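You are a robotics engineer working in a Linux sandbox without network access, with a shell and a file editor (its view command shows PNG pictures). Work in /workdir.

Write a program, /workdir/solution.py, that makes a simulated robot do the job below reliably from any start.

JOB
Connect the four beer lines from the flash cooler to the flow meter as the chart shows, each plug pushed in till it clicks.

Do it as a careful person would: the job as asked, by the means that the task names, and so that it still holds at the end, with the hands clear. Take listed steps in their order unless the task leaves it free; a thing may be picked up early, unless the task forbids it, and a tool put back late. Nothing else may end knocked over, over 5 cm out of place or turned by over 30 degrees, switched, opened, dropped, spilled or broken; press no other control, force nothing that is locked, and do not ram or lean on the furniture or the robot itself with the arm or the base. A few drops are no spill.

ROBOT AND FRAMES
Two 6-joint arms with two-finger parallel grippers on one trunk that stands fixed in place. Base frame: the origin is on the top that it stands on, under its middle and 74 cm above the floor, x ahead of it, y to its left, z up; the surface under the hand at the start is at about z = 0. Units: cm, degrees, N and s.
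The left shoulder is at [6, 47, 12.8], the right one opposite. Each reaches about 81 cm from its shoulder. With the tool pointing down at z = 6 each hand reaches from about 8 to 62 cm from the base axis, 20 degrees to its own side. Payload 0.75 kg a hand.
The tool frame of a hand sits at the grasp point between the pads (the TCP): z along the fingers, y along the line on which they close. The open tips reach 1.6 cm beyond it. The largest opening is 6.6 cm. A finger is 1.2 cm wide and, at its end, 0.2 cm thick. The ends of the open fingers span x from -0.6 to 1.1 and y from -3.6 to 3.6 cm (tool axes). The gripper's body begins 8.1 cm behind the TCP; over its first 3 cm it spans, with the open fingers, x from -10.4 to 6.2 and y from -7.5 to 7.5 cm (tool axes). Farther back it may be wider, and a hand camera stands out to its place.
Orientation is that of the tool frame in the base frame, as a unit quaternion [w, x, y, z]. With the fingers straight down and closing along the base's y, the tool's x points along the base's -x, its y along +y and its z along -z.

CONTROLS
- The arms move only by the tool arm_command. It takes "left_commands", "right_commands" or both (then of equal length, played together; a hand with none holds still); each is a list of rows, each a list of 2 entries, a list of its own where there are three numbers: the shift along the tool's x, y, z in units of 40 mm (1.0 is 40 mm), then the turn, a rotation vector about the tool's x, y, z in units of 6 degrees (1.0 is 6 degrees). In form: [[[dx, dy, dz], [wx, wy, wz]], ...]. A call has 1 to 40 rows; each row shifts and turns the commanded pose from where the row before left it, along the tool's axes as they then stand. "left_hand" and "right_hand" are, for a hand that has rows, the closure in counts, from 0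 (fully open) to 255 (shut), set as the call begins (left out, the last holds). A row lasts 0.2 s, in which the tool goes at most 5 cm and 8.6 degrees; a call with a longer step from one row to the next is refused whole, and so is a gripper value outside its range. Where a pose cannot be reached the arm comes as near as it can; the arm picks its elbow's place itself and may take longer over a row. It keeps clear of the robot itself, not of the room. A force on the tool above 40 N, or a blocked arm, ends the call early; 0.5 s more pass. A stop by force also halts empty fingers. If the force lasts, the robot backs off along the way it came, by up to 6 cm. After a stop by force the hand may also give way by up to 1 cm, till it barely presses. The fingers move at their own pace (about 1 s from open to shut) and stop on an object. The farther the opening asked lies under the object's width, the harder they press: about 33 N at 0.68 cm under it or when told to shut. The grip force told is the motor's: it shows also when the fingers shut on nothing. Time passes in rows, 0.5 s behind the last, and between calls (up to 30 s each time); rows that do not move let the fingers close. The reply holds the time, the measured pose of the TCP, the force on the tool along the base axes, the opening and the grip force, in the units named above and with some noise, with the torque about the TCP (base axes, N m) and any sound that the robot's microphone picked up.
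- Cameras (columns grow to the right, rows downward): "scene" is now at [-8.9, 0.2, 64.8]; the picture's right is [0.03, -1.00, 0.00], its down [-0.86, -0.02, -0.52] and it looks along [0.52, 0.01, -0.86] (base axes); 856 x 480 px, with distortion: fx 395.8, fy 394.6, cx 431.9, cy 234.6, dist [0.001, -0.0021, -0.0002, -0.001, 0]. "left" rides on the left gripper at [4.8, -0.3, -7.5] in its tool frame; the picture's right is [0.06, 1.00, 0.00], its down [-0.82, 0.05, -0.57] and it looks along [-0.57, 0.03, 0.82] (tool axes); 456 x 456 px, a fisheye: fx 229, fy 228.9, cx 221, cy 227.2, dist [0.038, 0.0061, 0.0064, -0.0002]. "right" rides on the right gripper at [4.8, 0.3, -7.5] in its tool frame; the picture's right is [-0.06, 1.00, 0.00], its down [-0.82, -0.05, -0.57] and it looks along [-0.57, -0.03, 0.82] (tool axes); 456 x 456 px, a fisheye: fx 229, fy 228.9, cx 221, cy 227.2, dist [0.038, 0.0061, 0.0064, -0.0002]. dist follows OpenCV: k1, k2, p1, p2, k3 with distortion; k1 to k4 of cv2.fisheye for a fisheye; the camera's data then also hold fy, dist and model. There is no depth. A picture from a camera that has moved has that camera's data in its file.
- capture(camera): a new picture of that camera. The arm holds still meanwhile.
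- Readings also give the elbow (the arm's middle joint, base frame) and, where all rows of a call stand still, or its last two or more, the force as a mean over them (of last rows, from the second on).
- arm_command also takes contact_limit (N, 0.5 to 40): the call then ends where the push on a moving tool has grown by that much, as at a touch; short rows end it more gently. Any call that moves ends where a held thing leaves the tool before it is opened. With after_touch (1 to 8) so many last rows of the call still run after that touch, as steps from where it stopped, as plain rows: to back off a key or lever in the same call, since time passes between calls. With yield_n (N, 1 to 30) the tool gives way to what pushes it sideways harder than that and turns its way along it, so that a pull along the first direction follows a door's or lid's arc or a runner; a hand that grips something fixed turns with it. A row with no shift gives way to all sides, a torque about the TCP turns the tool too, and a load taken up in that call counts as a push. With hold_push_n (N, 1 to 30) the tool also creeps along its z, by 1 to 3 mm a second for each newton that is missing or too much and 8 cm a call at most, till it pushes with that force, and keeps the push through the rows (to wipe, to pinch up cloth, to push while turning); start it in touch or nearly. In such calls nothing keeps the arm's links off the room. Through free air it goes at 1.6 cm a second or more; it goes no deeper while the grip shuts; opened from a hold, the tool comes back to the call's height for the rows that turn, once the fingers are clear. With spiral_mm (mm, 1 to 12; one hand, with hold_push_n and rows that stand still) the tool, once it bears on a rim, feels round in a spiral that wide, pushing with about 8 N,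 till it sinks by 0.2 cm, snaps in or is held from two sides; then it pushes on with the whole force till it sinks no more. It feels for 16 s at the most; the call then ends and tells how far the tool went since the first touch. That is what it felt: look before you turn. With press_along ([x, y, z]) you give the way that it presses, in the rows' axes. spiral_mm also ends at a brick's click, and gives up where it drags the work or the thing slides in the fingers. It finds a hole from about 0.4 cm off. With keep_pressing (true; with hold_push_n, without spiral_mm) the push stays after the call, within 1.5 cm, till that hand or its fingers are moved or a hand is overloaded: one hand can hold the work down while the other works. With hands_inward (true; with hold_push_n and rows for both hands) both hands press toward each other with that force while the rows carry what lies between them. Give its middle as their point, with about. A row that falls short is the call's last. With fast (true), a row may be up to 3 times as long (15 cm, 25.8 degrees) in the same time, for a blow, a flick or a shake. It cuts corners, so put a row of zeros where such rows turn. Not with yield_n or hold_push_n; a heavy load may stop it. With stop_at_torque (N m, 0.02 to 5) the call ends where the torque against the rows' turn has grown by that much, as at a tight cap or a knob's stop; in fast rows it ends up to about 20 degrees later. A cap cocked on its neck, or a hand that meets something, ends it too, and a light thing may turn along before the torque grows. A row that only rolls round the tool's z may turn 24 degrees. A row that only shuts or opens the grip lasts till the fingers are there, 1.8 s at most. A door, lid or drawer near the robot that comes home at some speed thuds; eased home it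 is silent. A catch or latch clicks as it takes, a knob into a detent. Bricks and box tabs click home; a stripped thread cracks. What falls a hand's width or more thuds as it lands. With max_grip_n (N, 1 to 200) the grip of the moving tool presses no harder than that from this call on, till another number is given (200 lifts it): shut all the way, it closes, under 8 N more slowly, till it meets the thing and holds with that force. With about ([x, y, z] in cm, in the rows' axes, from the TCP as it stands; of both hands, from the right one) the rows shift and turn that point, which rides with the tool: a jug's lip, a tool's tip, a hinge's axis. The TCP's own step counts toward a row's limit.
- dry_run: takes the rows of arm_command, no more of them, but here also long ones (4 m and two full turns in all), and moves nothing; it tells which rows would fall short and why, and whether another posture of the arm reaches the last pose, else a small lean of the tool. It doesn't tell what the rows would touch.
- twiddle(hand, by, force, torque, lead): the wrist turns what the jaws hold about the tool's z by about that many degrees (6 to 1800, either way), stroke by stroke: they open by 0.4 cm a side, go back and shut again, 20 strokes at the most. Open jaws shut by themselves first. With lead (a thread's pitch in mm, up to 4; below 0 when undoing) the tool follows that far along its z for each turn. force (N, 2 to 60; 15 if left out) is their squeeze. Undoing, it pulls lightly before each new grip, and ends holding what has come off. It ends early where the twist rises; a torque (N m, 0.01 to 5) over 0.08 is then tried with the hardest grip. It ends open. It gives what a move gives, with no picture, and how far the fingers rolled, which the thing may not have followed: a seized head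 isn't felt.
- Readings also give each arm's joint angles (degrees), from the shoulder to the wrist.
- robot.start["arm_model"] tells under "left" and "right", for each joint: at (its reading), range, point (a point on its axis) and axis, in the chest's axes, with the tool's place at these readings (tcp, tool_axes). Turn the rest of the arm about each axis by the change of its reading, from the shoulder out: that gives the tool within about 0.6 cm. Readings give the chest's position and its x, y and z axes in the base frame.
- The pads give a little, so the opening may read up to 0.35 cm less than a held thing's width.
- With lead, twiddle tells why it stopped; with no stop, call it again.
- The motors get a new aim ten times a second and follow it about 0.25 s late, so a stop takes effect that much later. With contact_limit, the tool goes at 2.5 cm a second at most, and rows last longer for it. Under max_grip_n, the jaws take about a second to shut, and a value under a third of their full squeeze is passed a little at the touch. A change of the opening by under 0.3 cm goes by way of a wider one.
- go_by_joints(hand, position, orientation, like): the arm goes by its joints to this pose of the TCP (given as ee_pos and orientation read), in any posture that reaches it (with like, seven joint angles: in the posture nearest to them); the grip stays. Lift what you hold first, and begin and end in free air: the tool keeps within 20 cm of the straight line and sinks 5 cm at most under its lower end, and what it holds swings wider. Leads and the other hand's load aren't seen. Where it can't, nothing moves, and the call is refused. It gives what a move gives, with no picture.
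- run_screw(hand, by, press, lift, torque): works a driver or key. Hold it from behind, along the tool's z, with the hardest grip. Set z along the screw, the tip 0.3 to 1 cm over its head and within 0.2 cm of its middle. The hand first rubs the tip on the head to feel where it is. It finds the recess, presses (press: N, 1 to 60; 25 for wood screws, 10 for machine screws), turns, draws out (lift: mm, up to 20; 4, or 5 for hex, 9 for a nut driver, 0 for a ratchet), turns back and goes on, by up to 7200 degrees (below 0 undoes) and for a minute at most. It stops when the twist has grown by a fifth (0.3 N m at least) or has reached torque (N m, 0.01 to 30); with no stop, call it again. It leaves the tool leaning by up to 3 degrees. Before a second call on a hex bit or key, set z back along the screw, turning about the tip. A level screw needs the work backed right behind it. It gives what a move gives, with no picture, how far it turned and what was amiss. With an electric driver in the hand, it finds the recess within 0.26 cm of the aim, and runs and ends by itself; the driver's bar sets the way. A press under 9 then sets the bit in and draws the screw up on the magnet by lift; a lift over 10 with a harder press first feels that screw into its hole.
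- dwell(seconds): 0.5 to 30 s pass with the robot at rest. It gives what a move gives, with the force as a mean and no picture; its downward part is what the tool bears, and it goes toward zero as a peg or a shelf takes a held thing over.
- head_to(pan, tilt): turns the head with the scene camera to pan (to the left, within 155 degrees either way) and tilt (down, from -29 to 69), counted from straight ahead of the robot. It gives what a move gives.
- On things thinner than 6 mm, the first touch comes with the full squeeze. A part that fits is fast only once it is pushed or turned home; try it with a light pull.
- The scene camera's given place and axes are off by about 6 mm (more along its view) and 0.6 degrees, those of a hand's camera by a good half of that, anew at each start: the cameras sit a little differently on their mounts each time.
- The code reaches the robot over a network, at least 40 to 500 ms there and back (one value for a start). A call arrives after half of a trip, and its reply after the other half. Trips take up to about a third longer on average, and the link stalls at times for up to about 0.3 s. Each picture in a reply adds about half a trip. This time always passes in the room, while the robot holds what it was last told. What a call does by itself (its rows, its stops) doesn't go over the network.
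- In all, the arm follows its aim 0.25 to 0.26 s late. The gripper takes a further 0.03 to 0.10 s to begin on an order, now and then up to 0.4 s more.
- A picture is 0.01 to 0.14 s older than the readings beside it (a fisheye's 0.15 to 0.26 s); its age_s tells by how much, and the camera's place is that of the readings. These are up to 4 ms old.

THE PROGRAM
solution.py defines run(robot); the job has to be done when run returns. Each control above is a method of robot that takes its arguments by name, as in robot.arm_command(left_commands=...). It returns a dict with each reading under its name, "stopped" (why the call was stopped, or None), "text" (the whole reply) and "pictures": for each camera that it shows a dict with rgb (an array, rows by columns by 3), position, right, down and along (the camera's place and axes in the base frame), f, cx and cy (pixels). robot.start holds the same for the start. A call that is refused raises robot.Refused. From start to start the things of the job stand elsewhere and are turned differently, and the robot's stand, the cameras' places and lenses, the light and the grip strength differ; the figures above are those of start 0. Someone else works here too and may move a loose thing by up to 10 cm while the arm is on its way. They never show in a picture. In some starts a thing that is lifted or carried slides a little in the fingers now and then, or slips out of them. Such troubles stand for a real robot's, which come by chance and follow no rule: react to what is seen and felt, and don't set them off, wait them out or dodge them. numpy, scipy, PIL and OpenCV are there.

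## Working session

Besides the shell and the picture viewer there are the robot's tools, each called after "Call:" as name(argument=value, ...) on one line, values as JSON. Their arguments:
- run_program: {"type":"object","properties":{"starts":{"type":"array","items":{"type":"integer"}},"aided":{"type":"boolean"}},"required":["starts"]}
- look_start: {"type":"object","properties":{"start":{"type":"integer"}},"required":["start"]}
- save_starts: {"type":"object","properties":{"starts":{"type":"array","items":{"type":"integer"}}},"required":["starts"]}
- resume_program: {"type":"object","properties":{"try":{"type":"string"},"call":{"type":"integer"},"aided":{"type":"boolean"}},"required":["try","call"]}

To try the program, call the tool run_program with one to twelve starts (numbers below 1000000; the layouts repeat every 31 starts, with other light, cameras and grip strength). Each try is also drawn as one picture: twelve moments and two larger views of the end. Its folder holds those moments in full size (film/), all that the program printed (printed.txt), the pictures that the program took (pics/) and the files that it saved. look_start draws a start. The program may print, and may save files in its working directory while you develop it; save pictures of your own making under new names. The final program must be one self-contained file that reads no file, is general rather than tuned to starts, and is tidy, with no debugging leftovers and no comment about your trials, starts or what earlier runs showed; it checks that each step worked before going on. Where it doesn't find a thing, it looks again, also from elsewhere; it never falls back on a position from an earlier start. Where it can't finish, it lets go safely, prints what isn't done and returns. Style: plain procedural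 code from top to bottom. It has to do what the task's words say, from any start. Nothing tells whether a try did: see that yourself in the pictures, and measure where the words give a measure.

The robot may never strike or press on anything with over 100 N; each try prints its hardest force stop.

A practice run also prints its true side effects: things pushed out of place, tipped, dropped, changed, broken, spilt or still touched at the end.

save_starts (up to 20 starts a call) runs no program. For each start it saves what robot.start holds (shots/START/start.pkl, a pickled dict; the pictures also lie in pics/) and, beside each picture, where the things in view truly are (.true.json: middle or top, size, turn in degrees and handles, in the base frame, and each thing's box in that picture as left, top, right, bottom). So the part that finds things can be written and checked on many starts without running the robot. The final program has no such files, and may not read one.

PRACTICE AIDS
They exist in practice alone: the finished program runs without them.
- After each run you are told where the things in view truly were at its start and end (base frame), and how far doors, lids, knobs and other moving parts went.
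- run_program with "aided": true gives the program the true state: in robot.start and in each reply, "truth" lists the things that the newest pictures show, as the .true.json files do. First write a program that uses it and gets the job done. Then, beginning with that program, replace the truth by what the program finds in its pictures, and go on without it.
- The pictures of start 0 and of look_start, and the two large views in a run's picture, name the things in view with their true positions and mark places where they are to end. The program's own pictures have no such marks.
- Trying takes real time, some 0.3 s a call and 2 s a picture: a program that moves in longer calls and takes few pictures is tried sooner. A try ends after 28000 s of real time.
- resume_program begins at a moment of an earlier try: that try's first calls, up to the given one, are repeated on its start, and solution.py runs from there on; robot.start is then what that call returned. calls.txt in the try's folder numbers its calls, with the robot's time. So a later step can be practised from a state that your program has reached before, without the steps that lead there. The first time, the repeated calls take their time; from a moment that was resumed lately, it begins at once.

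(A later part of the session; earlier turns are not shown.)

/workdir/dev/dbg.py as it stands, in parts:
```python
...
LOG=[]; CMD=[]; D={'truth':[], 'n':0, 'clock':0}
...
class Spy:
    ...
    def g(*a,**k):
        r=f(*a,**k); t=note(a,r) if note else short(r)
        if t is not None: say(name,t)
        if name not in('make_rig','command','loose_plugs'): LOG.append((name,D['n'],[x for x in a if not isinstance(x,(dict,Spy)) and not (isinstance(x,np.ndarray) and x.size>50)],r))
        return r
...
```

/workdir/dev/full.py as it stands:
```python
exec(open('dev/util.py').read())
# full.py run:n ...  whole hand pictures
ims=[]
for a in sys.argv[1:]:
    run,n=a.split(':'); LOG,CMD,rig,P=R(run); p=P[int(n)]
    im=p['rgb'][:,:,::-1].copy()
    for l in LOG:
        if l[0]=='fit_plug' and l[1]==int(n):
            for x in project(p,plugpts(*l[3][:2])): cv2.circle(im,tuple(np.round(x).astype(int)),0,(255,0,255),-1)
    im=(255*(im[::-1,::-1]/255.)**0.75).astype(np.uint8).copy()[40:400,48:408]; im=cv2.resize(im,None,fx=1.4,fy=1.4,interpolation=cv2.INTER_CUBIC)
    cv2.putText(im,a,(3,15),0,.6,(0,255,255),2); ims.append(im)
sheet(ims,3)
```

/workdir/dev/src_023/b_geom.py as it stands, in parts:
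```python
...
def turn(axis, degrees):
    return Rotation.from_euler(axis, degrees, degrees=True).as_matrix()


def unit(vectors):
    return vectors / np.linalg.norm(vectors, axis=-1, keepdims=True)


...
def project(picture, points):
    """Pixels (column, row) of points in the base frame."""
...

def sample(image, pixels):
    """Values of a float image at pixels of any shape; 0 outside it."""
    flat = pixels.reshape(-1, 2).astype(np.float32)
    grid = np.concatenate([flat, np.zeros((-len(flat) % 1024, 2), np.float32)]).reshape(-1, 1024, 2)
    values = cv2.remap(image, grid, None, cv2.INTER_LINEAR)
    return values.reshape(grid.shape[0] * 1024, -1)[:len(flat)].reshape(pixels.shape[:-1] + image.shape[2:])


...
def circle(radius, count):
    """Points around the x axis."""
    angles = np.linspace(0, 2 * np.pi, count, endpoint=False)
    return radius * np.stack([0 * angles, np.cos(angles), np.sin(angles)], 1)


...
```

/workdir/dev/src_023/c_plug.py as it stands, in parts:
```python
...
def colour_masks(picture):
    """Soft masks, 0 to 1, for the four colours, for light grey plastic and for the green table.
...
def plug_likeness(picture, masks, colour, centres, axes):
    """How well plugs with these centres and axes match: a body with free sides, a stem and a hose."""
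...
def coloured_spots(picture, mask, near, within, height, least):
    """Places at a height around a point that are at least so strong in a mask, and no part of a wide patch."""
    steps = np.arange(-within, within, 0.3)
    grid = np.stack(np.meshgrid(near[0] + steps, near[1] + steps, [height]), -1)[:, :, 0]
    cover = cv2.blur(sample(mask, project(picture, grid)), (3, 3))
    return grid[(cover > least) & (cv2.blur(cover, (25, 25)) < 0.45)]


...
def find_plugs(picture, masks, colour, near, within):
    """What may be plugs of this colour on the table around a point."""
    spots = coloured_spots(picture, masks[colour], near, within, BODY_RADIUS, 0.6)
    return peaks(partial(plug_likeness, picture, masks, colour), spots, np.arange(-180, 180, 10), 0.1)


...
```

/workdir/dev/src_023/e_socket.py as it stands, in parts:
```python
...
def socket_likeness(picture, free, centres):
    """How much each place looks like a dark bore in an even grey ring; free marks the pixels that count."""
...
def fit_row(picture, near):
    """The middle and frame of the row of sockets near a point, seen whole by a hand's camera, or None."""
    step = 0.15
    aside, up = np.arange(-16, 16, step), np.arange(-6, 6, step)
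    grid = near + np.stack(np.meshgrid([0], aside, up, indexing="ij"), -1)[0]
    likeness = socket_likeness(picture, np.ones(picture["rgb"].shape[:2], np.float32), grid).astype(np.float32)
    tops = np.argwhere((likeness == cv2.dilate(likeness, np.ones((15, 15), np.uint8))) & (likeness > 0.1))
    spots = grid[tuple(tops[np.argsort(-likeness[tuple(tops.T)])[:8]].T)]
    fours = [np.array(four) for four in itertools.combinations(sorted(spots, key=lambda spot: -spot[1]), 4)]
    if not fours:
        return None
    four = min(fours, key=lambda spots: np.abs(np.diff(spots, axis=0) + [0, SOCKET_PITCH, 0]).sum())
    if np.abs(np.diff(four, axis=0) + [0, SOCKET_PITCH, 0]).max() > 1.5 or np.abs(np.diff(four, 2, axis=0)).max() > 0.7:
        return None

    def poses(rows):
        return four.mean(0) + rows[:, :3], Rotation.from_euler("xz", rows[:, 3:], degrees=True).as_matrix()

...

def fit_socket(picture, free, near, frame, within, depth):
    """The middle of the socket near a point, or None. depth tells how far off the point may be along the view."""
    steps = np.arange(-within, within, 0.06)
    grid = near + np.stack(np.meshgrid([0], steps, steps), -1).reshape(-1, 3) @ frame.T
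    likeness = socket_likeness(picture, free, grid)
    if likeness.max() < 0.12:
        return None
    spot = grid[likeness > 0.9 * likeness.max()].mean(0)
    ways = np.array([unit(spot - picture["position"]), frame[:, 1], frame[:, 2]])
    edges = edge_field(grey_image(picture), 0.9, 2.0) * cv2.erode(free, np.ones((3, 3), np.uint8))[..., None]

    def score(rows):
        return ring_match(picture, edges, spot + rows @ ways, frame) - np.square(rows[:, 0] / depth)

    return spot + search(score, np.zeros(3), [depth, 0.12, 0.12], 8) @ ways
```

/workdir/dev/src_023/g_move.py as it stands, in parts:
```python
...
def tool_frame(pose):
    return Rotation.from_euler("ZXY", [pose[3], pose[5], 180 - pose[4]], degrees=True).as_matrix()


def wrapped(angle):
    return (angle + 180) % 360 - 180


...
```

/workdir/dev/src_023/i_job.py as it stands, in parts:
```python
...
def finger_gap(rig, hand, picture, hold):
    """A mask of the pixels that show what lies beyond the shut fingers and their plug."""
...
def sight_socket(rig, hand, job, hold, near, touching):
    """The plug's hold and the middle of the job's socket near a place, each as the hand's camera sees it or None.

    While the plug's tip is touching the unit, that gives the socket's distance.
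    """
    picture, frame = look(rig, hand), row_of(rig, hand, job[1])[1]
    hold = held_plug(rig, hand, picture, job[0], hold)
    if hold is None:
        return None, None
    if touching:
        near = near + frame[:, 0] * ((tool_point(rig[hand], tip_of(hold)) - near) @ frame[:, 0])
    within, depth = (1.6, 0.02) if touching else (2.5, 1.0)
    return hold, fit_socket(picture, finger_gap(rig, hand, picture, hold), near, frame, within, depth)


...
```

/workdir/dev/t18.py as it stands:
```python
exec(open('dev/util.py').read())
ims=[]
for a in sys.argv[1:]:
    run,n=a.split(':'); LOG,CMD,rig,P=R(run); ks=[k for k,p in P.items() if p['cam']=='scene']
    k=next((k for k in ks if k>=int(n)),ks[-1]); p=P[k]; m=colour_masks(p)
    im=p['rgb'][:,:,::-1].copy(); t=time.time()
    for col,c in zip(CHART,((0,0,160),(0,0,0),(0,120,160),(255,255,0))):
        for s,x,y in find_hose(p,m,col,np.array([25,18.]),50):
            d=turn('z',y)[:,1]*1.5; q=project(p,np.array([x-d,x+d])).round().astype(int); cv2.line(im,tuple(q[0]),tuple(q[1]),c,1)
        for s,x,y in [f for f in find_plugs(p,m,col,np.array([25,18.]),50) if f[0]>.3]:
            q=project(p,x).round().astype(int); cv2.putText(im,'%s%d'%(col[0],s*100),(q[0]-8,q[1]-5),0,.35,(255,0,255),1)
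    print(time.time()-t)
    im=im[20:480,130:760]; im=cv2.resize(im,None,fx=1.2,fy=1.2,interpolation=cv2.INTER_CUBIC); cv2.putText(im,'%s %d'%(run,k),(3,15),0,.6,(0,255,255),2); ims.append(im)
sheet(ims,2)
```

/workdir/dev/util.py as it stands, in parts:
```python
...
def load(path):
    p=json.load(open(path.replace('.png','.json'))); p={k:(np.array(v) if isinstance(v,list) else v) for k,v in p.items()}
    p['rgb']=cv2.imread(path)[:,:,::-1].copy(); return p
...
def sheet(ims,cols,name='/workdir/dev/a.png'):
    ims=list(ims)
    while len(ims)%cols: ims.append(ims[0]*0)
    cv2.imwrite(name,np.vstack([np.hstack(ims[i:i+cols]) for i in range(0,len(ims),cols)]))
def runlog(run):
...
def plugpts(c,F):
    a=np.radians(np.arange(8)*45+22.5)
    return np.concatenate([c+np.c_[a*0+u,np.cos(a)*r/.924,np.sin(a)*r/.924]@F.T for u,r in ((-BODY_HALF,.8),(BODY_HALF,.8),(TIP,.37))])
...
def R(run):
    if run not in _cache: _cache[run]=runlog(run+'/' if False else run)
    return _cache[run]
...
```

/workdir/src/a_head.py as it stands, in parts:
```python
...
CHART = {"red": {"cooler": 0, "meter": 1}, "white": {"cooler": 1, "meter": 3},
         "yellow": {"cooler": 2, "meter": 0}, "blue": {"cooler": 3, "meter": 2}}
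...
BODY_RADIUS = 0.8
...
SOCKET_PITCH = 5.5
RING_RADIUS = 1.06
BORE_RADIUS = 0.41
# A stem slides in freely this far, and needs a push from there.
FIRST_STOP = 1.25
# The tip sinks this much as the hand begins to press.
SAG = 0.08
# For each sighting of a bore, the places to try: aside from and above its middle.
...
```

```bash
cd /workdir; cat src/c_plug.py; python3 dev/full.py 024_start146:73 024_start146:1434 024_start146:1638 024_start146:1656 024_start146:1936 024_start146:2006 024_start146:2077 024_start146:2518 024_start146:82
```

```text
# ---------------------------------------------------------------- seeing plugs

def colour_strength(picture, colour):
    """An image that is high on a line of this colour and about 0 on the table and the fingers."""
    r, g, b = np.moveaxis(picture["rgb"].astype(np.float32), 2, 0)
    if colour == "red":
        return r - np.maximum(g, b)
    if colour == "yellow":
        return np.minimum(r, g) - b
    if colour == "blue":
        return b - (r + g) / 2
    return np.minimum(np.minimum(r, g), b)


def colour_masks(picture):
    """Soft masks, 0 to 1, for the four colours, for light grey plastic and for the green table.

    Yellow fades in bright light, so less of it is asked for there.
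    """
    rgb = cv2.GaussianBlur(picture["rgb"].astype(np.float32), (0, 0), 0.5) + 8
    r, g, b = np.moveaxis(rgb, 2, 0)
    top, low = rgb.max(2), rgb.min(2)
    green = (g - (r + b) / 2) / g
    table = (green > 0.08) & (g >= top) & (top > 45)
    weight = cv2.GaussianBlur(table.astype(np.float32), (0, 0), 9) + 1e-3
    ground = (cv2.GaussianBlur(low * table, (0, 0), 9) + 0.15) / weight
    glare = 1 + 1.6 * ramp(top, 215, 258)
    yellow = ramp(glare * (np.minimum(r, g) - b) / top, 0.25, 0.42) * ramp(g / r, 0.55, 0.68) * ramp(g / r, 1.2, 1.08)
    pale = ramp((top - low) / top, 0.3, 0.2) * (1 - yellow)
    return {
        "red": ramp((r - np.maximum(g, b)) / r, 0.25, 0.45),
        "yellow": yellow,
        "blue": ramp((b - np.maximum(r, 0.9 * g)) / b, 0.12, 0.32),
        "white": pale * ramp(low / ground, 1.15, 1.5),
        "grey": pale * ramp(low / ground, 1.0, 1.3),
        "table": ramp(green, 0.04, 0.1) * ramp(g / top, 0.9, 0.98) * (1 - yellow),
    }


def seen_along(picture, mask, centres, axes, along, aside=(0.0,)):
    """A mask's values at places along and beside the lines with these centres and axes."""
    across = unit(np.cross(axes, centres - picture["position"]))
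    offsets = np.array(list(itertools.product(along, aside)))
    points = centres[:, None] + offsets[:, :1] * axes[:, None] + offsets[:, 1:] * across[:, None]
    return sample(mask, project(picture, points))


def plug_likeness(picture, masks, colour, centres, axes):
    """How well plugs with these centres and axes match: a body with free sides, a stem and a hose."""
    def seen(mask, *places):
        return seen_along(picture, masks[mask], centres, axes, *places)

    body = seen(colour, (-0.9, 0, 0.9), (-0.5, 0, 0.5)).mean(1)
    sides = 1 - seen(colour, (-0.9, 0, 0.9), (-1.4, 1.4)).mean(1)
    ends = 1 - seen(colour, (-2.9, 2.8), (-0.8, 0.8)).mean(1)
    stem = seen("grey", (2.35, 2.75)).mean(1)
    past_stem = 1 - seen("grey" if colour == "white" else colour, (3.9, 4.4)).mean(1)
    hose = seen(colour, (-3.0, -3.8, -4.6), (-0.2, 0, 0.2)).reshape(-1, 3, 3).max(2).mean(1)
    table = seen("table", (-3, -1, 1, 3), (-2.2, 2.2)).mean(1)
    return (body ** 2 * sides * ends * (0.3 + 0.7 * stem) * (0.4 + 0.6 * past_stem) * (0.3 + 0.7 * hose)
            * (0.3 + 0.7 * ramp(table, 0, 0.5)))


def hose_likeness(picture, masks, colour, centres, axes):
    """How well a hose with bare table on both sides matches at these centres and axes."""
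    hose = seen_along(picture, masks[colour], centres, axes, (-2, -1, 0, 1, 2), (-0.3, -0.15, 0, 0.15, 0.3))
    table = seen_along(picture, masks["table"], centres, axes, (-1.5, 0, 1.5), (-1.7, -1.1, 1.1, 1.7))
    return np.sqrt(hose.reshape(-1, 5, 5).mean(2)).mean(1) * table.mean(1) ** 2


def coloured_spots(picture, mask, near, within, height, least):
    """Places at a height around a point that are at least so strong in a mask, and no part of a wide patch."""
    steps = np.arange(-within, within, 0.3)
    grid = np.stack(np.meshgrid(near[0] + steps, near[1] + steps, [height]), -1)[:, :, 0]
    cover = cv2.blur(sample(mask, project(picture, grid)), (3, 3))
    return grid[(cover > least) & (cv2.blur(cover, (25, 25)) < 0.45)]


def peaks(likeness, spots, yaws, least):
    """Where a likeness, which takes centres and axes, peaks above least: (score, centre, yaw), the best first."""
    if not len(spots):
        return []
    scores = np.array([likeness(spots, np.tile(turn("z", yaw)[:, 0], (len(spots), 1))) for yaw in yaws])
    found = []
    while scores.max() > least:
        row, spot = np.unravel_index(scores.argmax(), scores.shape)
        found.append((float(scores[row, spot]), spots[spot], float(yaws[row])))
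        scores[:, np.linalg.norm(spots - spots[spot], axis=1) < 3.0] = 0
    return found


def find_plugs(picture, masks, colour, near, within):
    """What may be plugs of this colour on the table around a point."""
    spots = coloured_spots(picture, masks[colour], near, within, BODY_RADIUS, 0.6)
    return peaks(partial(plug_likeness, picture, masks, colour), spots, np.arange(-180, 180, 10), 0.1)


def find_hose(picture, masks, colour, near, within):
    """Places around a point where a hose of this colour lies by itself."""
    spots = coloured_spots(picture, masks[colour], near, within, HOSE_RADIUS, 0.3)
    return peaks(partial(hose_likeness, picture, masks, colour), spots, np.arange(-90, 90, 10), 0.5)


def plug_edges():
    """A plug's edges in short pieces: their ends, the normals of the two faces that meet there, and the part."""
    pieces, ahead = [], np.array([1.0, 0, 0])
    for part, (rear, front, radius, sides) in enumerate(PLUG_PARTS):
        flats = circle(1, sides)
        corners = (flats + np.roll(flats, 1, 0)) * radius / (1 + np.cos(2 * np.pi / sides))
        stops = np.linspace(rear, front, int((front - rear) / 0.7) + 2)
        for flat, before, first, second in zip(flats, np.roll(flats, 1, 0), corners, np.roll(corners, -1, 0)):
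            pieces += [(first + a * ahead, first + b * ahead, flat, before, part, 0) for a, b in zip(stops, stops[1:])]
            pieces += [(first + end * ahead, second + end * ahead, flat, way * ahead, part, way)
                       for end, way in ((rear, -1), (front, 1))]
    return [np.array(column) for column in zip(*pieces)]


def hidden_by_plug(points, eye):
    """Whether the plug or its hose lies between these points and an eye, all in the plug's frame."""
    passed = points[:, None] + np.linspace(0.25, 4, 30)[:, None] * unit(eye - points)[:, None]
    along, off_axis = passed[..., 0], np.linalg.norm(passed[..., 1:], axis=2)
    return np.any([((along > rear) & (along < front) & (off_axis < radius - 0.02)).any(1)
                   for rear, front, radius, _ in PLUG_PARTS + [(-5, 0, HOSE_RADIUS, 0)]], 0)


def shown_edges(picture, centre, frame):
    """The edges that a plug shows at this pose: points on each, its outward normal in the picture,
    its weight as any edge, and its weights as an outline of the body and of the stem."""
    first, second, one, other, part, end = plug_edges()
    eye, middle = (picture["position"] - centre) @ frame, (first + second) / 2
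    faces = sum((((eye - middle) * normal).sum(1) > 0).astype(int) for normal in (one, other))
    shown = (faces > 0) & ~hidden_by_plug(middle, eye)
    weight = shown * np.where(end == 0, np.where(faces == 1, 1, 0.4 * (part == 0)), 1)
    start, stop, outside = (project(picture, centre + points @ frame.T) for points in (first, second, middle + 0.1 * (one + other)))
    normals = (stop - start)[:, ::-1] * [1, -1]
    normals *= np.sign((normals * (outside - (start + stop) / 2)).sum(1))[:, None]
    outline = (faces == 1) * weight
    points = first[:, None] + np.array([0.17, 0.5, 0.83])[:, None] * (second - first)[:, None]
    weights = np.stack([weight, outline * (part == 0) * np.where(end < 0, 0.5, 1), outline * (part == 1) * (end >= 0)], 1)
    return points[weight > 0], normals[weight > 0], weights[weight > 0]


def fit_plug(picture, colour, centre, frame, spread):
    """Refine a plug's pose on its edges. Returns centre, frame and how well they match, up to about 1.

    spread tells how far it may be off: along and about the x, y and z of its frame.
    """
    spread = np.array(spread, float)
    layers = [np.sqrt(picture["rgb"].astype(np.float32) * 128), colour_strength(picture, colour)[..., None],
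              colour_strength(picture, "white")[..., None]]

    def poses(rows):
        turns = Rotation.from_euler("xyz", rows[:, 3:], degrees=True).as_matrix()
        return centre + rows[:, :3] @ frame.T, frame @ turns

    def match(rows):
        centres, frames = poses(rows)
        pixels = project(picture, centres[:, None] + points.reshape(-1, 3) @ frames.transpose(0, 2, 1))
        slopes = sample(field, pixels).reshape(len(rows), len(points), 3, -1, 2).sum(2) / 3
        flux = slopes[..., 0] * normals[:, :1] + slopes[..., 1] * normals[:, 1:]
        return np.linalg.norm(flux[..., :3], axis=2) @ weights[:, 0] - (flux[..., 3:] * weights[:, 1:]).sum((1, 2))

    best = np.zeros(6)
    for blur, share, rounds in ((2.0, 1.0, 5), (1.2, 0.4, 5), (0.8, 0.2, 7)):
        field = np.dstack([edge_field(layer, blur, 3.0) for layer in layers])
        points, normals, weights = shown_edges(picture, *(value[0] for value in poses(best[None])))
        best = search(lambda rows: match(rows) - 4 * np.square(rows / spread).sum(1), best, spread * share, rounds, 300)
    centres, frames = poses(best[None])
    return centres[0], frames[0], float(match(best[None])[0] / (np.linalg.norm(normals, axis=1) @ weights.sum(1)))
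```

View /workdir/dev/a.png

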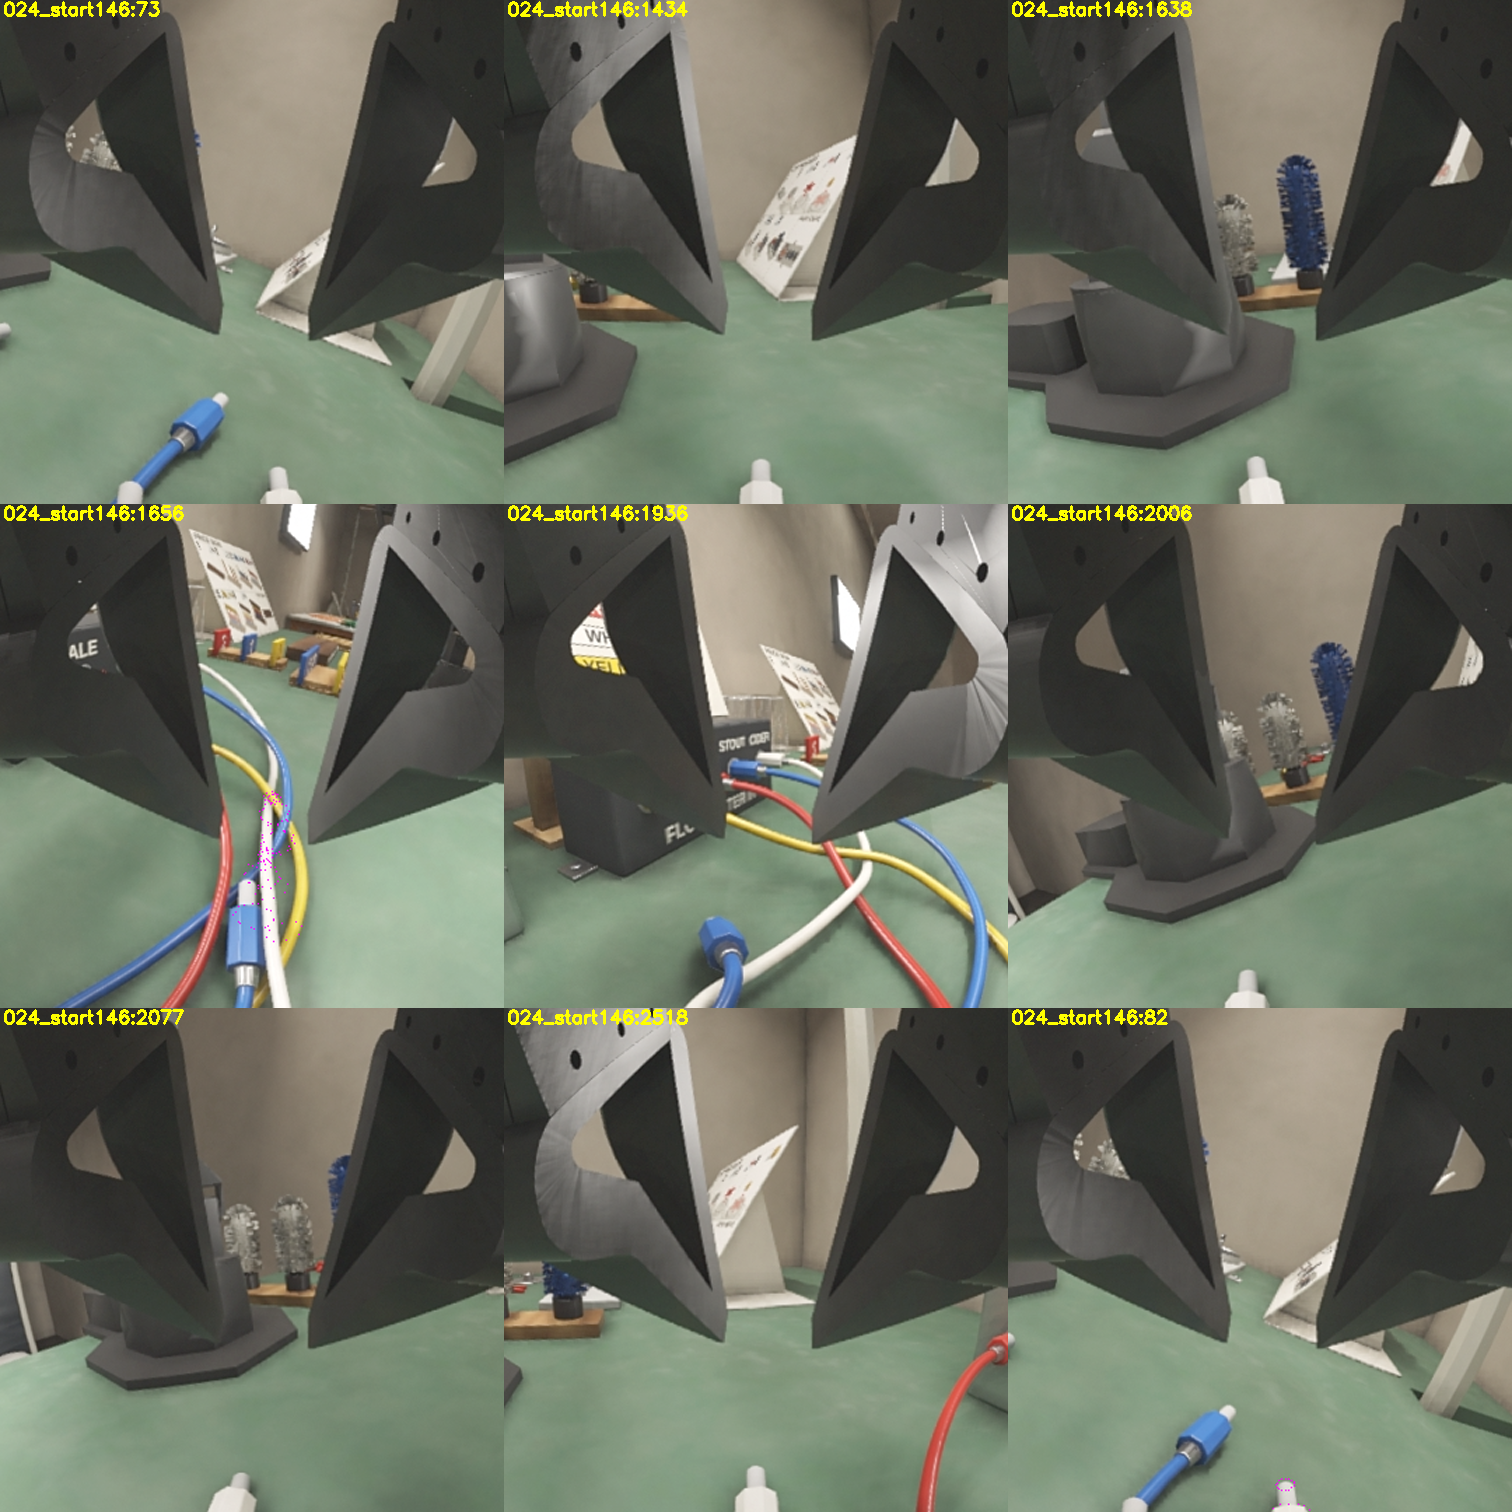

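```bash
cd /workdir; cat > dev/t28.py <<'E'
exec(open('dev/util.py').read())
ims=[]
for a in sys.argv[1:]:
    run,n=a.split(':'); LOG,CMD,rig,P=R(run); n=int(n); p=P[n]
    l=[l for l in LOG if l[0]=='plug_on_table' and l[1]==n][0]; col,c,yaw=l[2][:3]
    M=colour_masks(p); f=find_plugs(p,M,col,c,6); sp=coloured_spots(p,M[col],c,6,BODY_RADIUS,0.6)
    print(a,col,c,yaw,len(sp),f)
    if len(sp):
        yaws=np.arange(-180,180,10)
        sc=np.array([plug_likeness(p,M,col,sp,np.tile(turn('z',y)[:,0],(len(sp),1))) for y in yaws]); i,j=np.unravel_index(sc.argmax(),sc.shape); print('  best',sc.max(),sp[j],yaws[i])
    im=p['rgb'][:,:,::-1].copy(); m=np.dstack([M['table']*0,M['table']*120,M['grey']*120])+M[col][...,None]*np.array([255,135,135])
    m=np.clip(m,0,255).astype(np.uint8)
    for x in project(p,plugpts(c,turn('z',yaw))): cv2.circle(im,tuple(np.round(x).astype(int)),0,(255,0,255),-1)
    ims+= [cv2.resize(x[::-1,::-1][250:456,120:340],None,fx=1.7,fy=1.7) for x in (im,m)]
sheet(ims,4)
E
python3 dev/t28.py 024_start146:73 024_start146:1434 024_start146:1638 024_start146:2006 024_start146:2518 024_start146:82
```

```text
024_start146:73 white [36.94 40.07  0.8 ] 100.0 69 [(0.2997288405895233, array([36.34, 39.47,  0.8 ]), -70.0)]
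  best 0.29972884 [36.34 39.47  0.8 ] -70
024_start146:1434 white [22.24 35.57  0.8 ] 80.0 60 [(0.30000001192092896, array([22.24, 34.67,  0.8 ]), -100.0)]
  best 0.3 [22.24 34.67  0.8 ] -100
024_start146:1638 white [15.34 33.47  0.8 ] 100.0 65 [(0.5333333611488342, array([15.34, 32.27,  0.8 ]), -70.0)]
  best 0.53333336 [15.34 32.27  0.8 ] -70
024_start146:2006 white [19.84 31.97  0.8 ] 120.0 65 [(0.3466666638851166, array([20.14, 30.47,  0.8 ]), -50.0)]
  best 0.34666666 [20.14 30.47  0.8 ] -50
024_start146:2518 white [28.54 36.17  0.8 ] 70.0 57 [(0.3326510787010193, array([28.24, 34.67,  0.8 ]), -110.0)]
  best 0.33265108 [28.24 34.67  0.8 ] -110
024_start146:82 white [36.94 40.37  0.8 ] 100.0 72 [(0.2998603582382202, array([36.34, 39.17,  0.8 ]), 100.0)]
  best 0.29986036 [36.34 39.17  0.8 ] 100
```

View /workdir/dev/a.png

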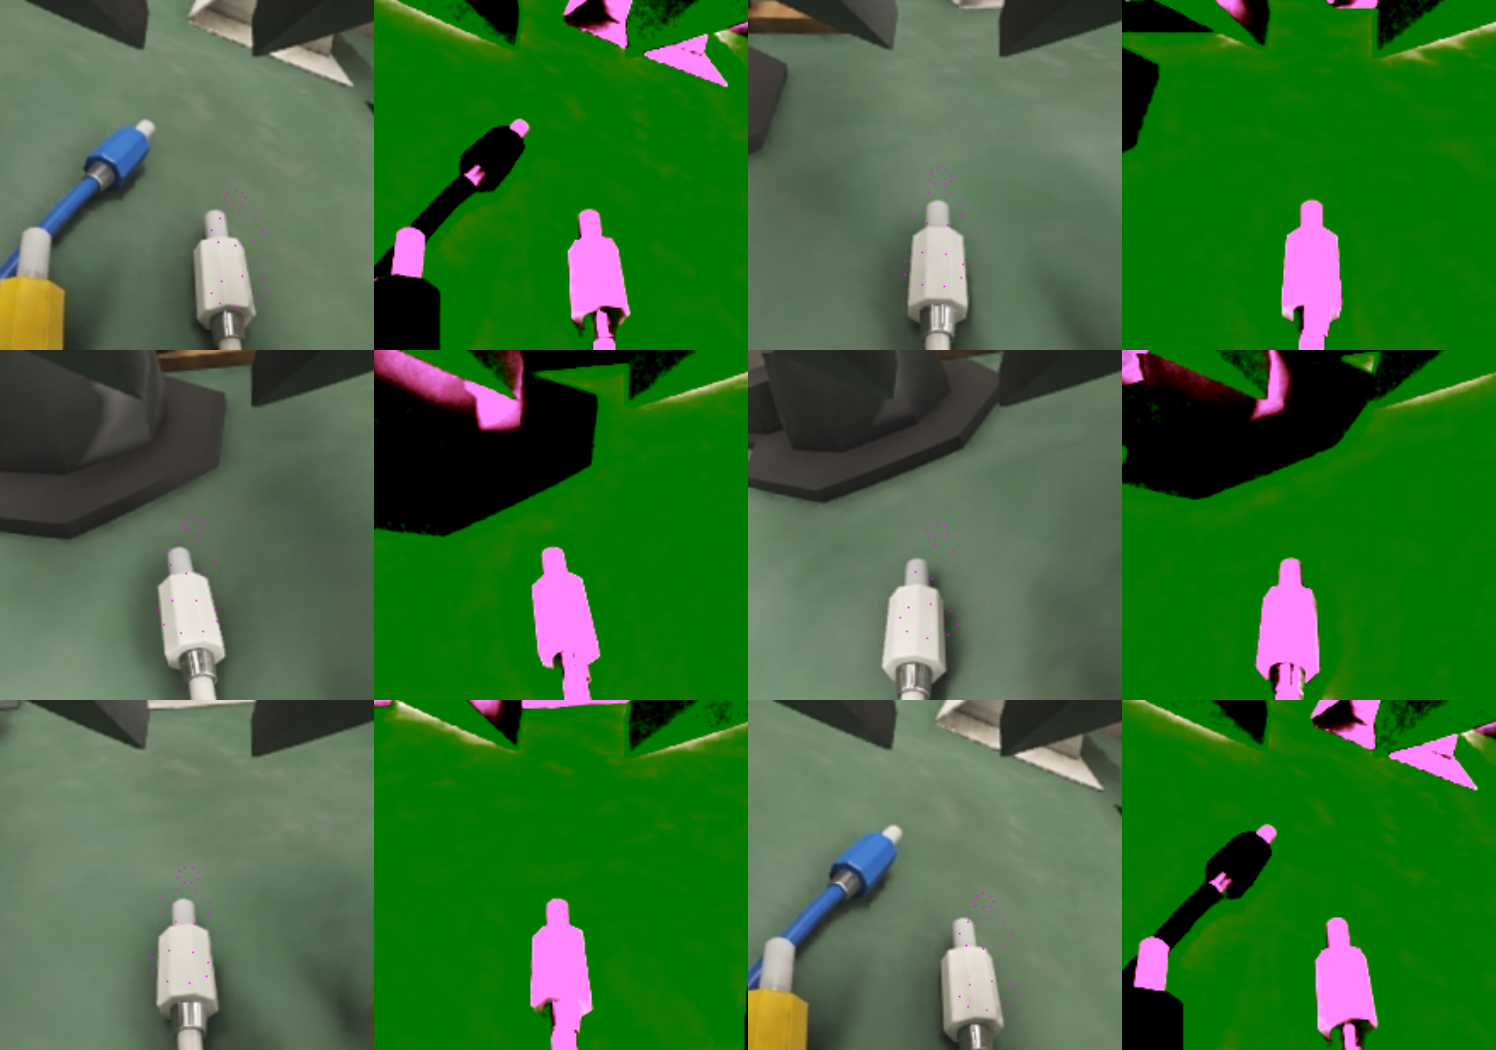

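```bash
cd /workdir; cat > dev/c5.py <<'E'
exec(open('dev/util.py').read())
out=[]
for d in [d for d in sorted(glob.glob('/workdir/runs/*/log.pkl')) if int(d.split('/')[-2][:3])>=19]:
    LOG,CMD,rig=pickle.load(open(d,'rb'))
    pics={l[1]:l for l in LOG if l[0]=='pic'}
    for l in LOG:
        if l[0] in('plug_on_table','hose_on_table') and l[2][-1] is True:
            q=pics[l[1]]; p=dict(q[3]); p['png']=p.pop('rgb'); p.update(q[4]); p['position']=p['position']+tool_frame(p['pose'])@p['camera']
            out.append(dict(kind=l[0],run=d.split('/')[-2],n=l[1],p=p,args=l[2],res=l[3]))
pickle.dump(out,open('dev/firsts.pkl','wb')); print(len(out))
for s in out:
    if s['res'] is None: print(s['kind'],s['run'],s['n'],s['args'],s['p']['pose'][3:])
E
python3 dev/c5.py
python3 - <<'E'
import re
p='/workdir/src/b_geom.py'; s=open(p).read()
s=s.replace('''def sample(image, pixels):
    """Values of a float image at pixels of any shape; 0 outside it."""''','''def sample(image, pixels, outside=0.0):
    """Values of a float image at pixels of any shape."""''')
s=s.replace("cv2.remap(image, grid, None, cv2.INTER_LINEAR)","cv2.remap(image, grid, None, cv2.INTER_LINEAR, borderValue=outside)")
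open(p,'w').write(s)
p='/workdir/src/c_plug.py'; s=open(p).read()
s=s.replace('''    """A mask's values at places along and beside the lines with these centres and axes."""''','''    """A mask's values at places along and beside the lines with these centres and axes; a half off the picture."""''')
s=s.replace("    return sample(mask, project(picture, points))\n","    return sample(mask, project(picture, points), 0.5)\n")
open(p,'w').write(s)
E
cat > dev/c6.py <<'E'
exec(open('dev/util.py').read())
S=pickle.load(open('dev/firsts.pkl','rb')); sc=[]
for s in S:
    if s['kind']!='plug_on_table': continue
    p=dict(s['p']); p['rgb']=cv2.imdecode(p['png'],1); col,c,yaw=s['args'][:3]
    f=find_plugs(p,colour_masks(p),col,c,6); g=[x for x in f if abs(wrapped(x[2]-yaw))<40]
    if g: sc.append(g[0][0])
    if s['res'] is None or not g or np.linalg.norm((g[0][1]-s['res'][0])[:2])>1.5 or g[0][0]<0.3: print(s['run'],s['n'],col,c,yaw,'was',s['res'],'now',[(round(a,2),b,y) for a,b,y in f[:2]])
print(np.percentile(sc,[0,1,5,20,50,90]))
E
python3 dev/c6.py
```

```text
474
plug_on_table 019_start51 443 ['yellow', array([28.91, 14.17,  0.8 ]), -20.0, True] [-19.6   45.07  -0.35]
plug_on_table 019_start51 498 ['yellow', array([33.71,  9.67,  0.8 ]), 160.0, True] [-19.8   25.08   0.16]
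plug_on_table 019_start51 518 ['yellow', array([ 4.31, 23.77,  0.8 ]), -140.0, True] [-140.71   45.1   -10.08]
plug_on_table 019_start59 437 ['yellow', array([32.53, 17.84,  0.8 ]), -60.0, True] [-60.1   44.84 -10.14]
plug_on_table 019_start59 446 ['yellow', array([33.13, 25.64,  0.8 ]), -70.0, True] [-70.45  24.75  -0.2 ]
plug_on_table 022_start72 631 ['white', array([40.52, -3.84,  0.8 ]), 10.0, True] [10.25 32.89 -0.15]
plug_on_table 022_start72 640 ['white', array([41.12, -4.38,  0.8 ]), 10.0, True] [ 9.48 45.07 -9.92]
plug_on_table 022_start80 28 ['yellow', array([44.07, 46.38,  0.8 ]), 90.0, True] [90.39  5.01 -9.76]
plug_on_table 024_start132 338 ['white', array([ 33.65, -11.3 ,   0.8 ]), -180.0, True] [  0.01  24.99 -20.18]
hose_on_table 024_start132 361 ['white', array([40.65, 26.9 ,  0.38]), -20.0, True] [-20.04  45.04   9.39]
hose_on_table 024_start132 382 ['white', array([40.65, 26.9 ,  0.38]), -20.0, True] [-19.85  45.03   9.55]
hose_on_table 024_start132 403 ['white', array([40.35, 26.9 ,  0.38]), -20.0, True] [-19.93  24.87  19.84]
plug_on_table 024_start136 28 ['white', array([48.12, 40.38,  0.8 ]), 80.0, True] [-99.87   4.82   9.46]
plug_on_table 024_start146 73 ['white', array([36.94, 40.07,  0.8 ]), 100.0, True] [ 99.86  45.03 -19.71]
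plug_on_table 024_start146 1434 ['white', array([22.24, 35.57,  0.8 ]), 80.0, True] [80.02 45.25  0.11]
plug_on_table 024_start146 1638 ['white', array([15.34, 33.47,  0.8 ]), 100.0, True] [99.69 44.52 10.11]
plug_on_table 024_start146 1647 ['white', array([15.34, 33.47,  0.8 ]), 100.0, True] [99.9  44.74  9.74]
plug_on_table 024_start146 1656 ['white', array([24.94, 12.77,  0.8 ]), -70.0, True] [-70.14  24.93  -9.82]
plug_on_table 024_start146 1936 ['blue', array([36.34, 12.77,  0.8 ]), -60.0, True] [-60.12  44.83  -0.  ]
plug_on_table 024_start146 1945 ['blue', array([36.34, 12.77,  0.8 ]), -60.0, True] [-60.04  45.35  -0.17]
plug_on_table 024_start146 2006 ['white', array([19.84, 31.97,  0.8 ]), 120.0, True] [120.34  45.36  19.98]
plug_on_table 024_start146 2015 ['white', array([19.84, 31.97,  0.8 ]), 120.0, True] [120.03  44.85  19.82]
plug_on_table 024_start146 2077 ['white', array([24.64, 33.47,  0.8 ]), 130.0, True] [130.21  45.36  10.24]
plug_on_table 024_start146 2086 ['white', array([24.64, 33.47,  0.8 ]), 130.0, True] [130.11  44.96  10.22]
plug_on_table 024_start146 2518 ['white', array([28.54, 36.17,  0.8 ]), 70.0, True] [70.22 44.9  -0.11]
019_start51 443 yellow [28.91 14.17  0.8 ] -20.0 was None now [(0.31, array([33.11,  9.67,  0.8 ]), 150.0), (0.28, array([28.91, 12.37,  0.8 ]), -40.0)]
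019_start51 498 yellow [33.71  9.67  0.8 ] 160.0 was None now [(0.31, array([33.41,  8.47,  0.8 ]), 150.0), (0.21, array([29.81, 12.07,  0.8 ]), -60.0)]
019_start51 518 yellow [ 4.31 23.77  0.8 ] -140.0 was None now [(0.89, array([ 3.11, 22.27,  0.8 ]), -140.0), (0.1, array([ 7.31, 25.57,  0.8 ]), 40.0)]
019_start59 437 yellow [32.53 17.84  0.8 ] -60.0 was None now [(0.32, array([32.53, 18.44,  0.8 ]), -70.0), (0.11, array([30.73, 21.74,  0.8 ]), -20.0)]
019_start59 446 yellow [33.13 25.64  0.8 ] -70.0 was None now [(0.28, array([30.73, 22.94,  0.8 ]), -40.0), (0.19, array([31.93, 19.64,  0.8 ]), 80.0)]
019_start59 515 yellow [30.43 13.04  0.8 ] -50.0 was (array([30.5 , 12.53,  1.25]), -49.17446603935659) now [(0.53, array([31.63, 11.54,  0.8 ]), -60.0), (0.16, array([35.83, 18.14,  0.8 ]), -80.0)]
022_start72 631 white [40.52 -3.84  0.8 ] 10.0 was None now [(0.73, array([41.12, -3.54,  0.8 ]), -170.0), (0.15, array([36.62, -4.44,  0.8 ]), -170.0)]
022_start72 640 white [41.12 -4.38  0.8 ] 10.0 was None now [(0.75, array([42.32, -4.68,  0.8 ]), -180.0), (0.32, array([45.62, -4.08,  0.8 ]), 0.0)]
022_start80 28 yellow [44.07 46.38  0.8 ] 90.0 was None now [(0.3, array([45.87, 49.08,  0.8 ]), 80.0), (0.13, array([45.57, 44.88,  0.8 ]), 90.0)]
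024_start132 338 white [ 33.65 -11.3    0.8 ] -180.0 was None now [(0.44, array([ 33.05, -12.5 ,   0.8 ]), 170.0), (0.4, array([ 37.55, -13.4 ,   0.8 ]), -180.0)]
024_start136 28 white [48.12 40.38  0.8 ] 80.0 was None now [(0.53, array([48.42, 40.08,  0.8 ]), -100.0)]
024_start137 123 white [40.28 45.67  0.8 ] 80.0 was (array([40.97, 46.3 ,  1.48]), 81.35256798419158) now [(0.99, array([41.18, 48.07,  0.8 ]), 80.0), (0.23, array([40.88, 43.57,  0.8 ]), -100.0)]
024_start146 73 white [36.94 40.07  0.8 ] 100.0 was None now [(0.49, array([36.34, 39.17,  0.8 ]), 100.0)]
024_start146 1434 white [22.24 35.57  0.8 ] 80.0 was None now [(0.48, array([22.24, 34.37,  0.8 ]), 80.0)]
024_start146 1638 white [15.34 33.47  0.8 ] 100.0 was None now [(0.69, array([15.64, 32.57,  0.8 ]), 110.0)]
024_start146 1647 white [15.34 33.47  0.8 ] 100.0 was None now [(0.66, array([15.64, 32.57,  0.8 ]), 110.0)]
024_start146 1656 white [24.94 12.77  0.8 ] -70.0 was None now [(0.43, array([26.74,  6.77,  0.8 ]), -70.0), (0.32, array([25.24, 11.27,  0.8 ]), -60.0)]
024_start146 1910 blue [24.04 13.67  0.8 ] -90.0 was (array([24.72, 12.67,  1.  ]), -76.4086961000337) now [(0.22, array([27.04, 11.87,  0.8 ]), -110.0), (0.21, array([24.64, 18.47,  0.8 ]), -110.0)]
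024_start146 1936 blue [36.34 12.77  0.8 ] -60.0 was None now [(0.27, array([37.84, 11.27,  0.8 ]), 170.0), (0.22, array([35.44, 14.57,  0.8 ]), 110.0)]
024_start146 1945 blue [36.34 12.77  0.8 ] -60.0 was None now [(0.27, array([37.84, 11.27,  0.8 ]), 170.0), (0.22, array([35.14, 14.57,  0.8 ]), -90.0)]
024_start146 2006 white [19.84 31.97  0.8 ] 120.0 was None now [(0.49, array([19.84, 31.07,  0.8 ]), 130.0)]
024_start146 2015 white [19.84 31.97  0.8 ] 120.0 was None now [(0.49, array([19.84, 31.07,  0.8 ]), 130.0)]
024_start146 2077 white [24.64 33.47  0.8 ] 130.0 was None now [(0.45, array([24.94, 31.67,  0.8 ]), 120.0)]
024_start146 2086 white [24.64 33.47  0.8 ] 130.0 was None now [(0.44, array([24.94, 31.67,  0.8 ]), 120.0)]
024_start146 2518 white [28.54 36.17  0.8 ] 70.0 was None now [(0.48, array([28.54, 35.27,  0.8 ]), 80.0)]
[0.1  0.29 0.47 0.86 1.   1.  ]
```

```bash
cd /workdir; python3 - <<'E'
p='/workdir/src/e_socket.py'; s=open(p).read()
old=s[s.index("    spots = grid[tuple(tops[np.argsort"):s.index("    def poses(rows):\n        return four.mean")]
new='''    spots = sorted(grid[tuple(tops[np.argsort(-likeness[tuple(tops.T)])[:8]].T)], key=lambda spot: -spot[1])
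    fours = [four for four in map(np.array, itertools.combinations(spots, 4))
             if np.abs(np.diff(four, axis=0) + [0, SOCKET_PITCH, 0]).max() < 1.5 and np.abs(np.diff(four, 2, axis=0)).max() < 0.7]
    four = max(fours, key=lambda four: socket_likeness(picture, whole, four).sum(), default=None)
    if four is None or socket_likeness(picture, whole, four).mean() < CLEAR_SOCKET:
        return None

'''
s=s.replace(old,new)
s=s.replace('''    step = 0.15
    aside, up = np.arange(-16, 16, step), np.arange(-6, 6, step)
    grid = near + np.stack(np.meshgrid([0], aside, up, indexing="ij"), -1)[0]
    likeness = socket_likeness(picture, np.ones(picture["rgb"].shape[:2], np.float32), grid).astype(np.float32)
''','''    whole = np.ones(picture["rgb"].shape[:2], np.float32)
    grid = near + np.stack(np.meshgrid([0], np.arange(-16, 16, 0.15), np.arange(-6, 6, 0.15), indexing="ij"), -1)[0]
    likeness = socket_likeness(picture, whole, grid).astype(np.float32)
''')
s=s.replace('''def fit_socket(picture, free, near, frame, within, depth):
    """The middle of the socket near a point, or None. depth tells how far off the point may be along the view."""
''','''def fit_socket(picture, free, near, frame, within, depth, least):
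    """The middle of the socket near a point, or None if nothing there has the least likeness to one.

    The point may be off by within across the face, and by about depth along the view.
    """
''')
s=s.replace("    if likeness.max() < 0.12:\n","    if likeness.max() < least:\n")
open(p,'w').write(s)
p='/workdir/src/a_head.py'; s=open(p).read()
s=s.replace('''BORE_RADIUS = 0.41
''','''BORE_RADIUS = 0.41
# The least likeness of a socket in good light, which printed figures and vents stay under, and in the hand's shadow.
CLEAR_SOCKET = 0.21
SHADED_SOCKET = 0.12
''')
open(p,'w').write(s)
p='/workdir/src/i_job.py'; s=open(p).read()
s=s.replace('''    within, depth = (1.6, 0.02) if touching else (2.5, 1.0)
    return hold, fit_socket(picture, finger_gap(rig, hand, picture, hold), near, frame, within, depth)
''','''    bounds = (1.6, 0.02, SHADED_SOCKET) if touching else (2.5, 1.0, CLEAR_SOCKET)
    return hold, fit_socket(picture, finger_gap(rig, hand, picture, hold), near, frame, *bounds)
''')
open(p,'w').write(s)
E
cat > dev/c7.py <<'E'
exec(open('dev/util.py').read())
rows=pickle.load(open('dev/rows.pkl','rb'))
for s in rows:
    if s['run']<'017': continue
    p=dict(s['p']); p['rgb']=cv2.imdecode(p['png'],1)
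    r=fit_row(p,s['args'][0]); o=s['res']
    if (r is None)!=(o is None) or r is not None and np.linalg.norm(r[0]-o[0])>0.15: print(s['run'],s['n'],o and o[0],r and r[0])
E
python3 dev/c7.py
cat > dev/c8.py <<'E'
exec(open('dev/util.py').read())
import os
new=seen_along
def old(picture, mask, centres, axes, along, aside=(0.0,)):
    across = unit(np.cross(axes, centres - picture["position"]))
    offsets = np.array(list(itertools.product(along, aside)))
    points = centres[:, None] + offsets[:, :1] * axes[:, None] + offsets[:, 1:] * across[:, None]
    return sample(mask, project(picture, points))
for d in sorted(glob.glob('runs/02[34]_*')):
    run=os.path.basename(d); LOG,CMD,rig,P=runlog(run); middle=np.mean(list(rig['rows'].values()),0)
    sc=[n for n in P if P[n]['cam']=='scene']
    for n in sc[1::4][:5]:
        p=P[n]; M=colour_masks(p)
        for col in CHART:
            seen_along=old; a=find_plugs(p,M,col,middle-[25,0,0],52); seen_along=new; b=find_plugs(p,M,col,middle-[25,0,0],52)
            for s,c,y in b:
                m=[x[0] for x in a if np.linalg.norm(x[1]-c)<2]
                if s>0.3 and (not m or s-m[0]>0.05): print(run,n,col,'%.2f'%s,c,y,m,project(p,c).astype(int))
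E
python3 dev/c8.py
```

```text
024_start146 12 [45.76 28.32  6.86] [45.72 28.15  4.2 ]
```

```bash
cd /workdir; python3 dev/sum.py 024_start136; python3 dev/sum.py 022_start72;  python3 dev/sum.py 024_start132; grep -h "loose_plugs white" runs/024_start136/log.txt | head -5; grep -h "loose_plugs white" runs/022_start72/log.txt | tail -7; python3 dev/t18.py 024_start136:25
```

```text
## 024_start136
25 whi cL MOVE (48,40) -100/5/10 noaim pickFAILED w 2.59 FAILED
34 whi cL MOVE (48,40) -100/25/20
60 whi mR  (42,-16) -70/22/0 in click
104 whi cL  (37,33) 70/45/0 in click
148 yel mR  (36,-20) -90/22/0 in click
190 yel cL  (36,40) 80/45/0 in click
233 blu mR  (33,-21) -80/22/0 in click
275 blu cL  (30,35) 90/45/0 in click
318 red cL  (24,36) 90/45/0 in click
360 red mR  (24,-15) -100/22/-10 in click
## 022_start72
25 yel mR MOVE (48,-24) -80/5/20
51 whi cL MOVE (47,40) -90/25/10
77 whi mL PULL (44,4) -70/5/0
103 yel cL MOVE (47,32) 90/5/-30
129 yel cL  (39,38) 70/45/0 in click
180 yel mR  (37,-19) -80/22/0 in click
222 whi cL  (36,29) 30/45/0 in click
265 blu cL  (36,46) 80/45/0 in click
308 red cL  (25,29) 80/45/0 in click
352 red mL  (16,-10) -100/22/-10 in click
395 blu mR  (34,-10) -70/22/0 shake in click
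438 whi mR PULL (36,-2) -10/25/0 pickFAILED w 0.10 FAILED
459 whi mL PULL (36,-3) -10/45/0 pickFAILED w 0.03 FAILED
481 whi mL PULL (36,-3) -10/25/0 pickFAILED w 0.06 FAILED
503 whi mR PULL (36,-3) 0/25/0 pickFAILED w 0.09 FAILED
522 whi mR PULL (36,-2) 0/45/0 pickFAILED w 0.14 FAILED
541 whi mL PULL (36,-3) 0/45/0 pickFAILED w 0.09 FAILED
562 whi mR PULL (36,-3) 0/5/0 pickFAILED w 0.11 FAILED
584 whi mL PULL (30,1) -50/5/0 pickFAILED w 0.22 FAILED
603 whi mR PULL (42,-2) 0/25/0 moveFAIL@618 @619the force on the tool passed its moveFAIL@619 FAILED
628 whi mR  (41,-4) 10/33/0 noaim pickFAILED w 2.56 FAILED
637 whi mL MOVE (41,-4) 10/45/-10 noaim pickFAILED w 2.57 FAILED
646 whi mL PULL (27,-2) -40/25/0
672 whi mR  (39,-10) -20/33/0 in click
## 024_start132
25 yel cL  (43,53) 80/45/-20 in click
71 blu cL  (36,54) 80/45/0 in click
114 yel mL  (36,-4) -100/22/10 in click
156 whi mR  (47,-27) -80/22/20 in click
199 blu mL  (26,-4) -90/22/0 in click
243 red cL  (31,46) 70/45/0 in click
287 red mL  (19,-10) -90/22/0 in click
329  None
332  None
335 whi cL MOVE (34,-11) 0/25/-20 noaim pickFAILED w 2.58 FAILED
346  None
349  None
352  None
355  None
358 whi cL PULL (41,27) -20/45/10 noaim pickFAILED w 2.54 FAILED
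367  None
370  None
373  None
376  None
379 whi cL PULL (41,27) -20/45/10 noaim pickFAILED w 2.56 FAILED
388  None
391  None
394  None
397  None
400 whi cL PULL (40,27) -20/25/20 noaim pickFAILED w 2.56 FAILED
409  None
412  None
415  None
418  None
421 whi cR PULL (27,-2) 70/5/0 moveFAIL@437 FAILED
445 whi cL  (24,20) 100/45/10 nofit@459 pickFAILED w 1.53 FAILED
465 whi cL MOVE (24,20) 100/5/0
491 whi cL  (17,28) 100/45/10 pickFAILED w 1.53 FAILED
511 whi cL  (18,28) 110/45/20 shake miss shake miss shake miss shake miss in click
  25   89 loose_plugs white cooler 0.99 [47.47 40.15  0.8 ] 80 white meter 0.90 [ 39.67 -16.85   0.8 ] -100
  34  123 loose_plugs white meter 0.91 [ 39.67 -16.85   0.8 ] -100 white cooler 0.59 [47.47 40.15  0.8 ] 80
  60  203 loose_plugs white meter 0.91 [ 40.87 -16.55   0.8 ] -70 white cooler 0.91 [36.67 40.75  0.8 ] 70
 104  319 loose_plugs white cooler 0.93 [36.07 32.65  0.8 ] 70
 562 1748 loose_plugs white meter 0.79 [48.52 -4.08  0.8 ] 0
 584 1834 loose_plugs white meter 0.68 [48.52 -4.08  0.8 ] 0
 603 1896 loose_plugs white meter 0.72 [48.52 -4.08  0.8 ] 0
 628 1995 loose_plugs white meter 0.94 [41.92 -5.88  0.8 ] 10
 637 2038 loose_plugs white meter 0.56 [41.92 -5.88  0.8 ] 10
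 646 2095 loose_plugs white meter 0.33 [41.92 -5.88  0.8 ] 10
 672 2180 loose_plugs white meter 0.94 [ 40.12 -11.88   0.8 ] -20
2.672050714492798
```

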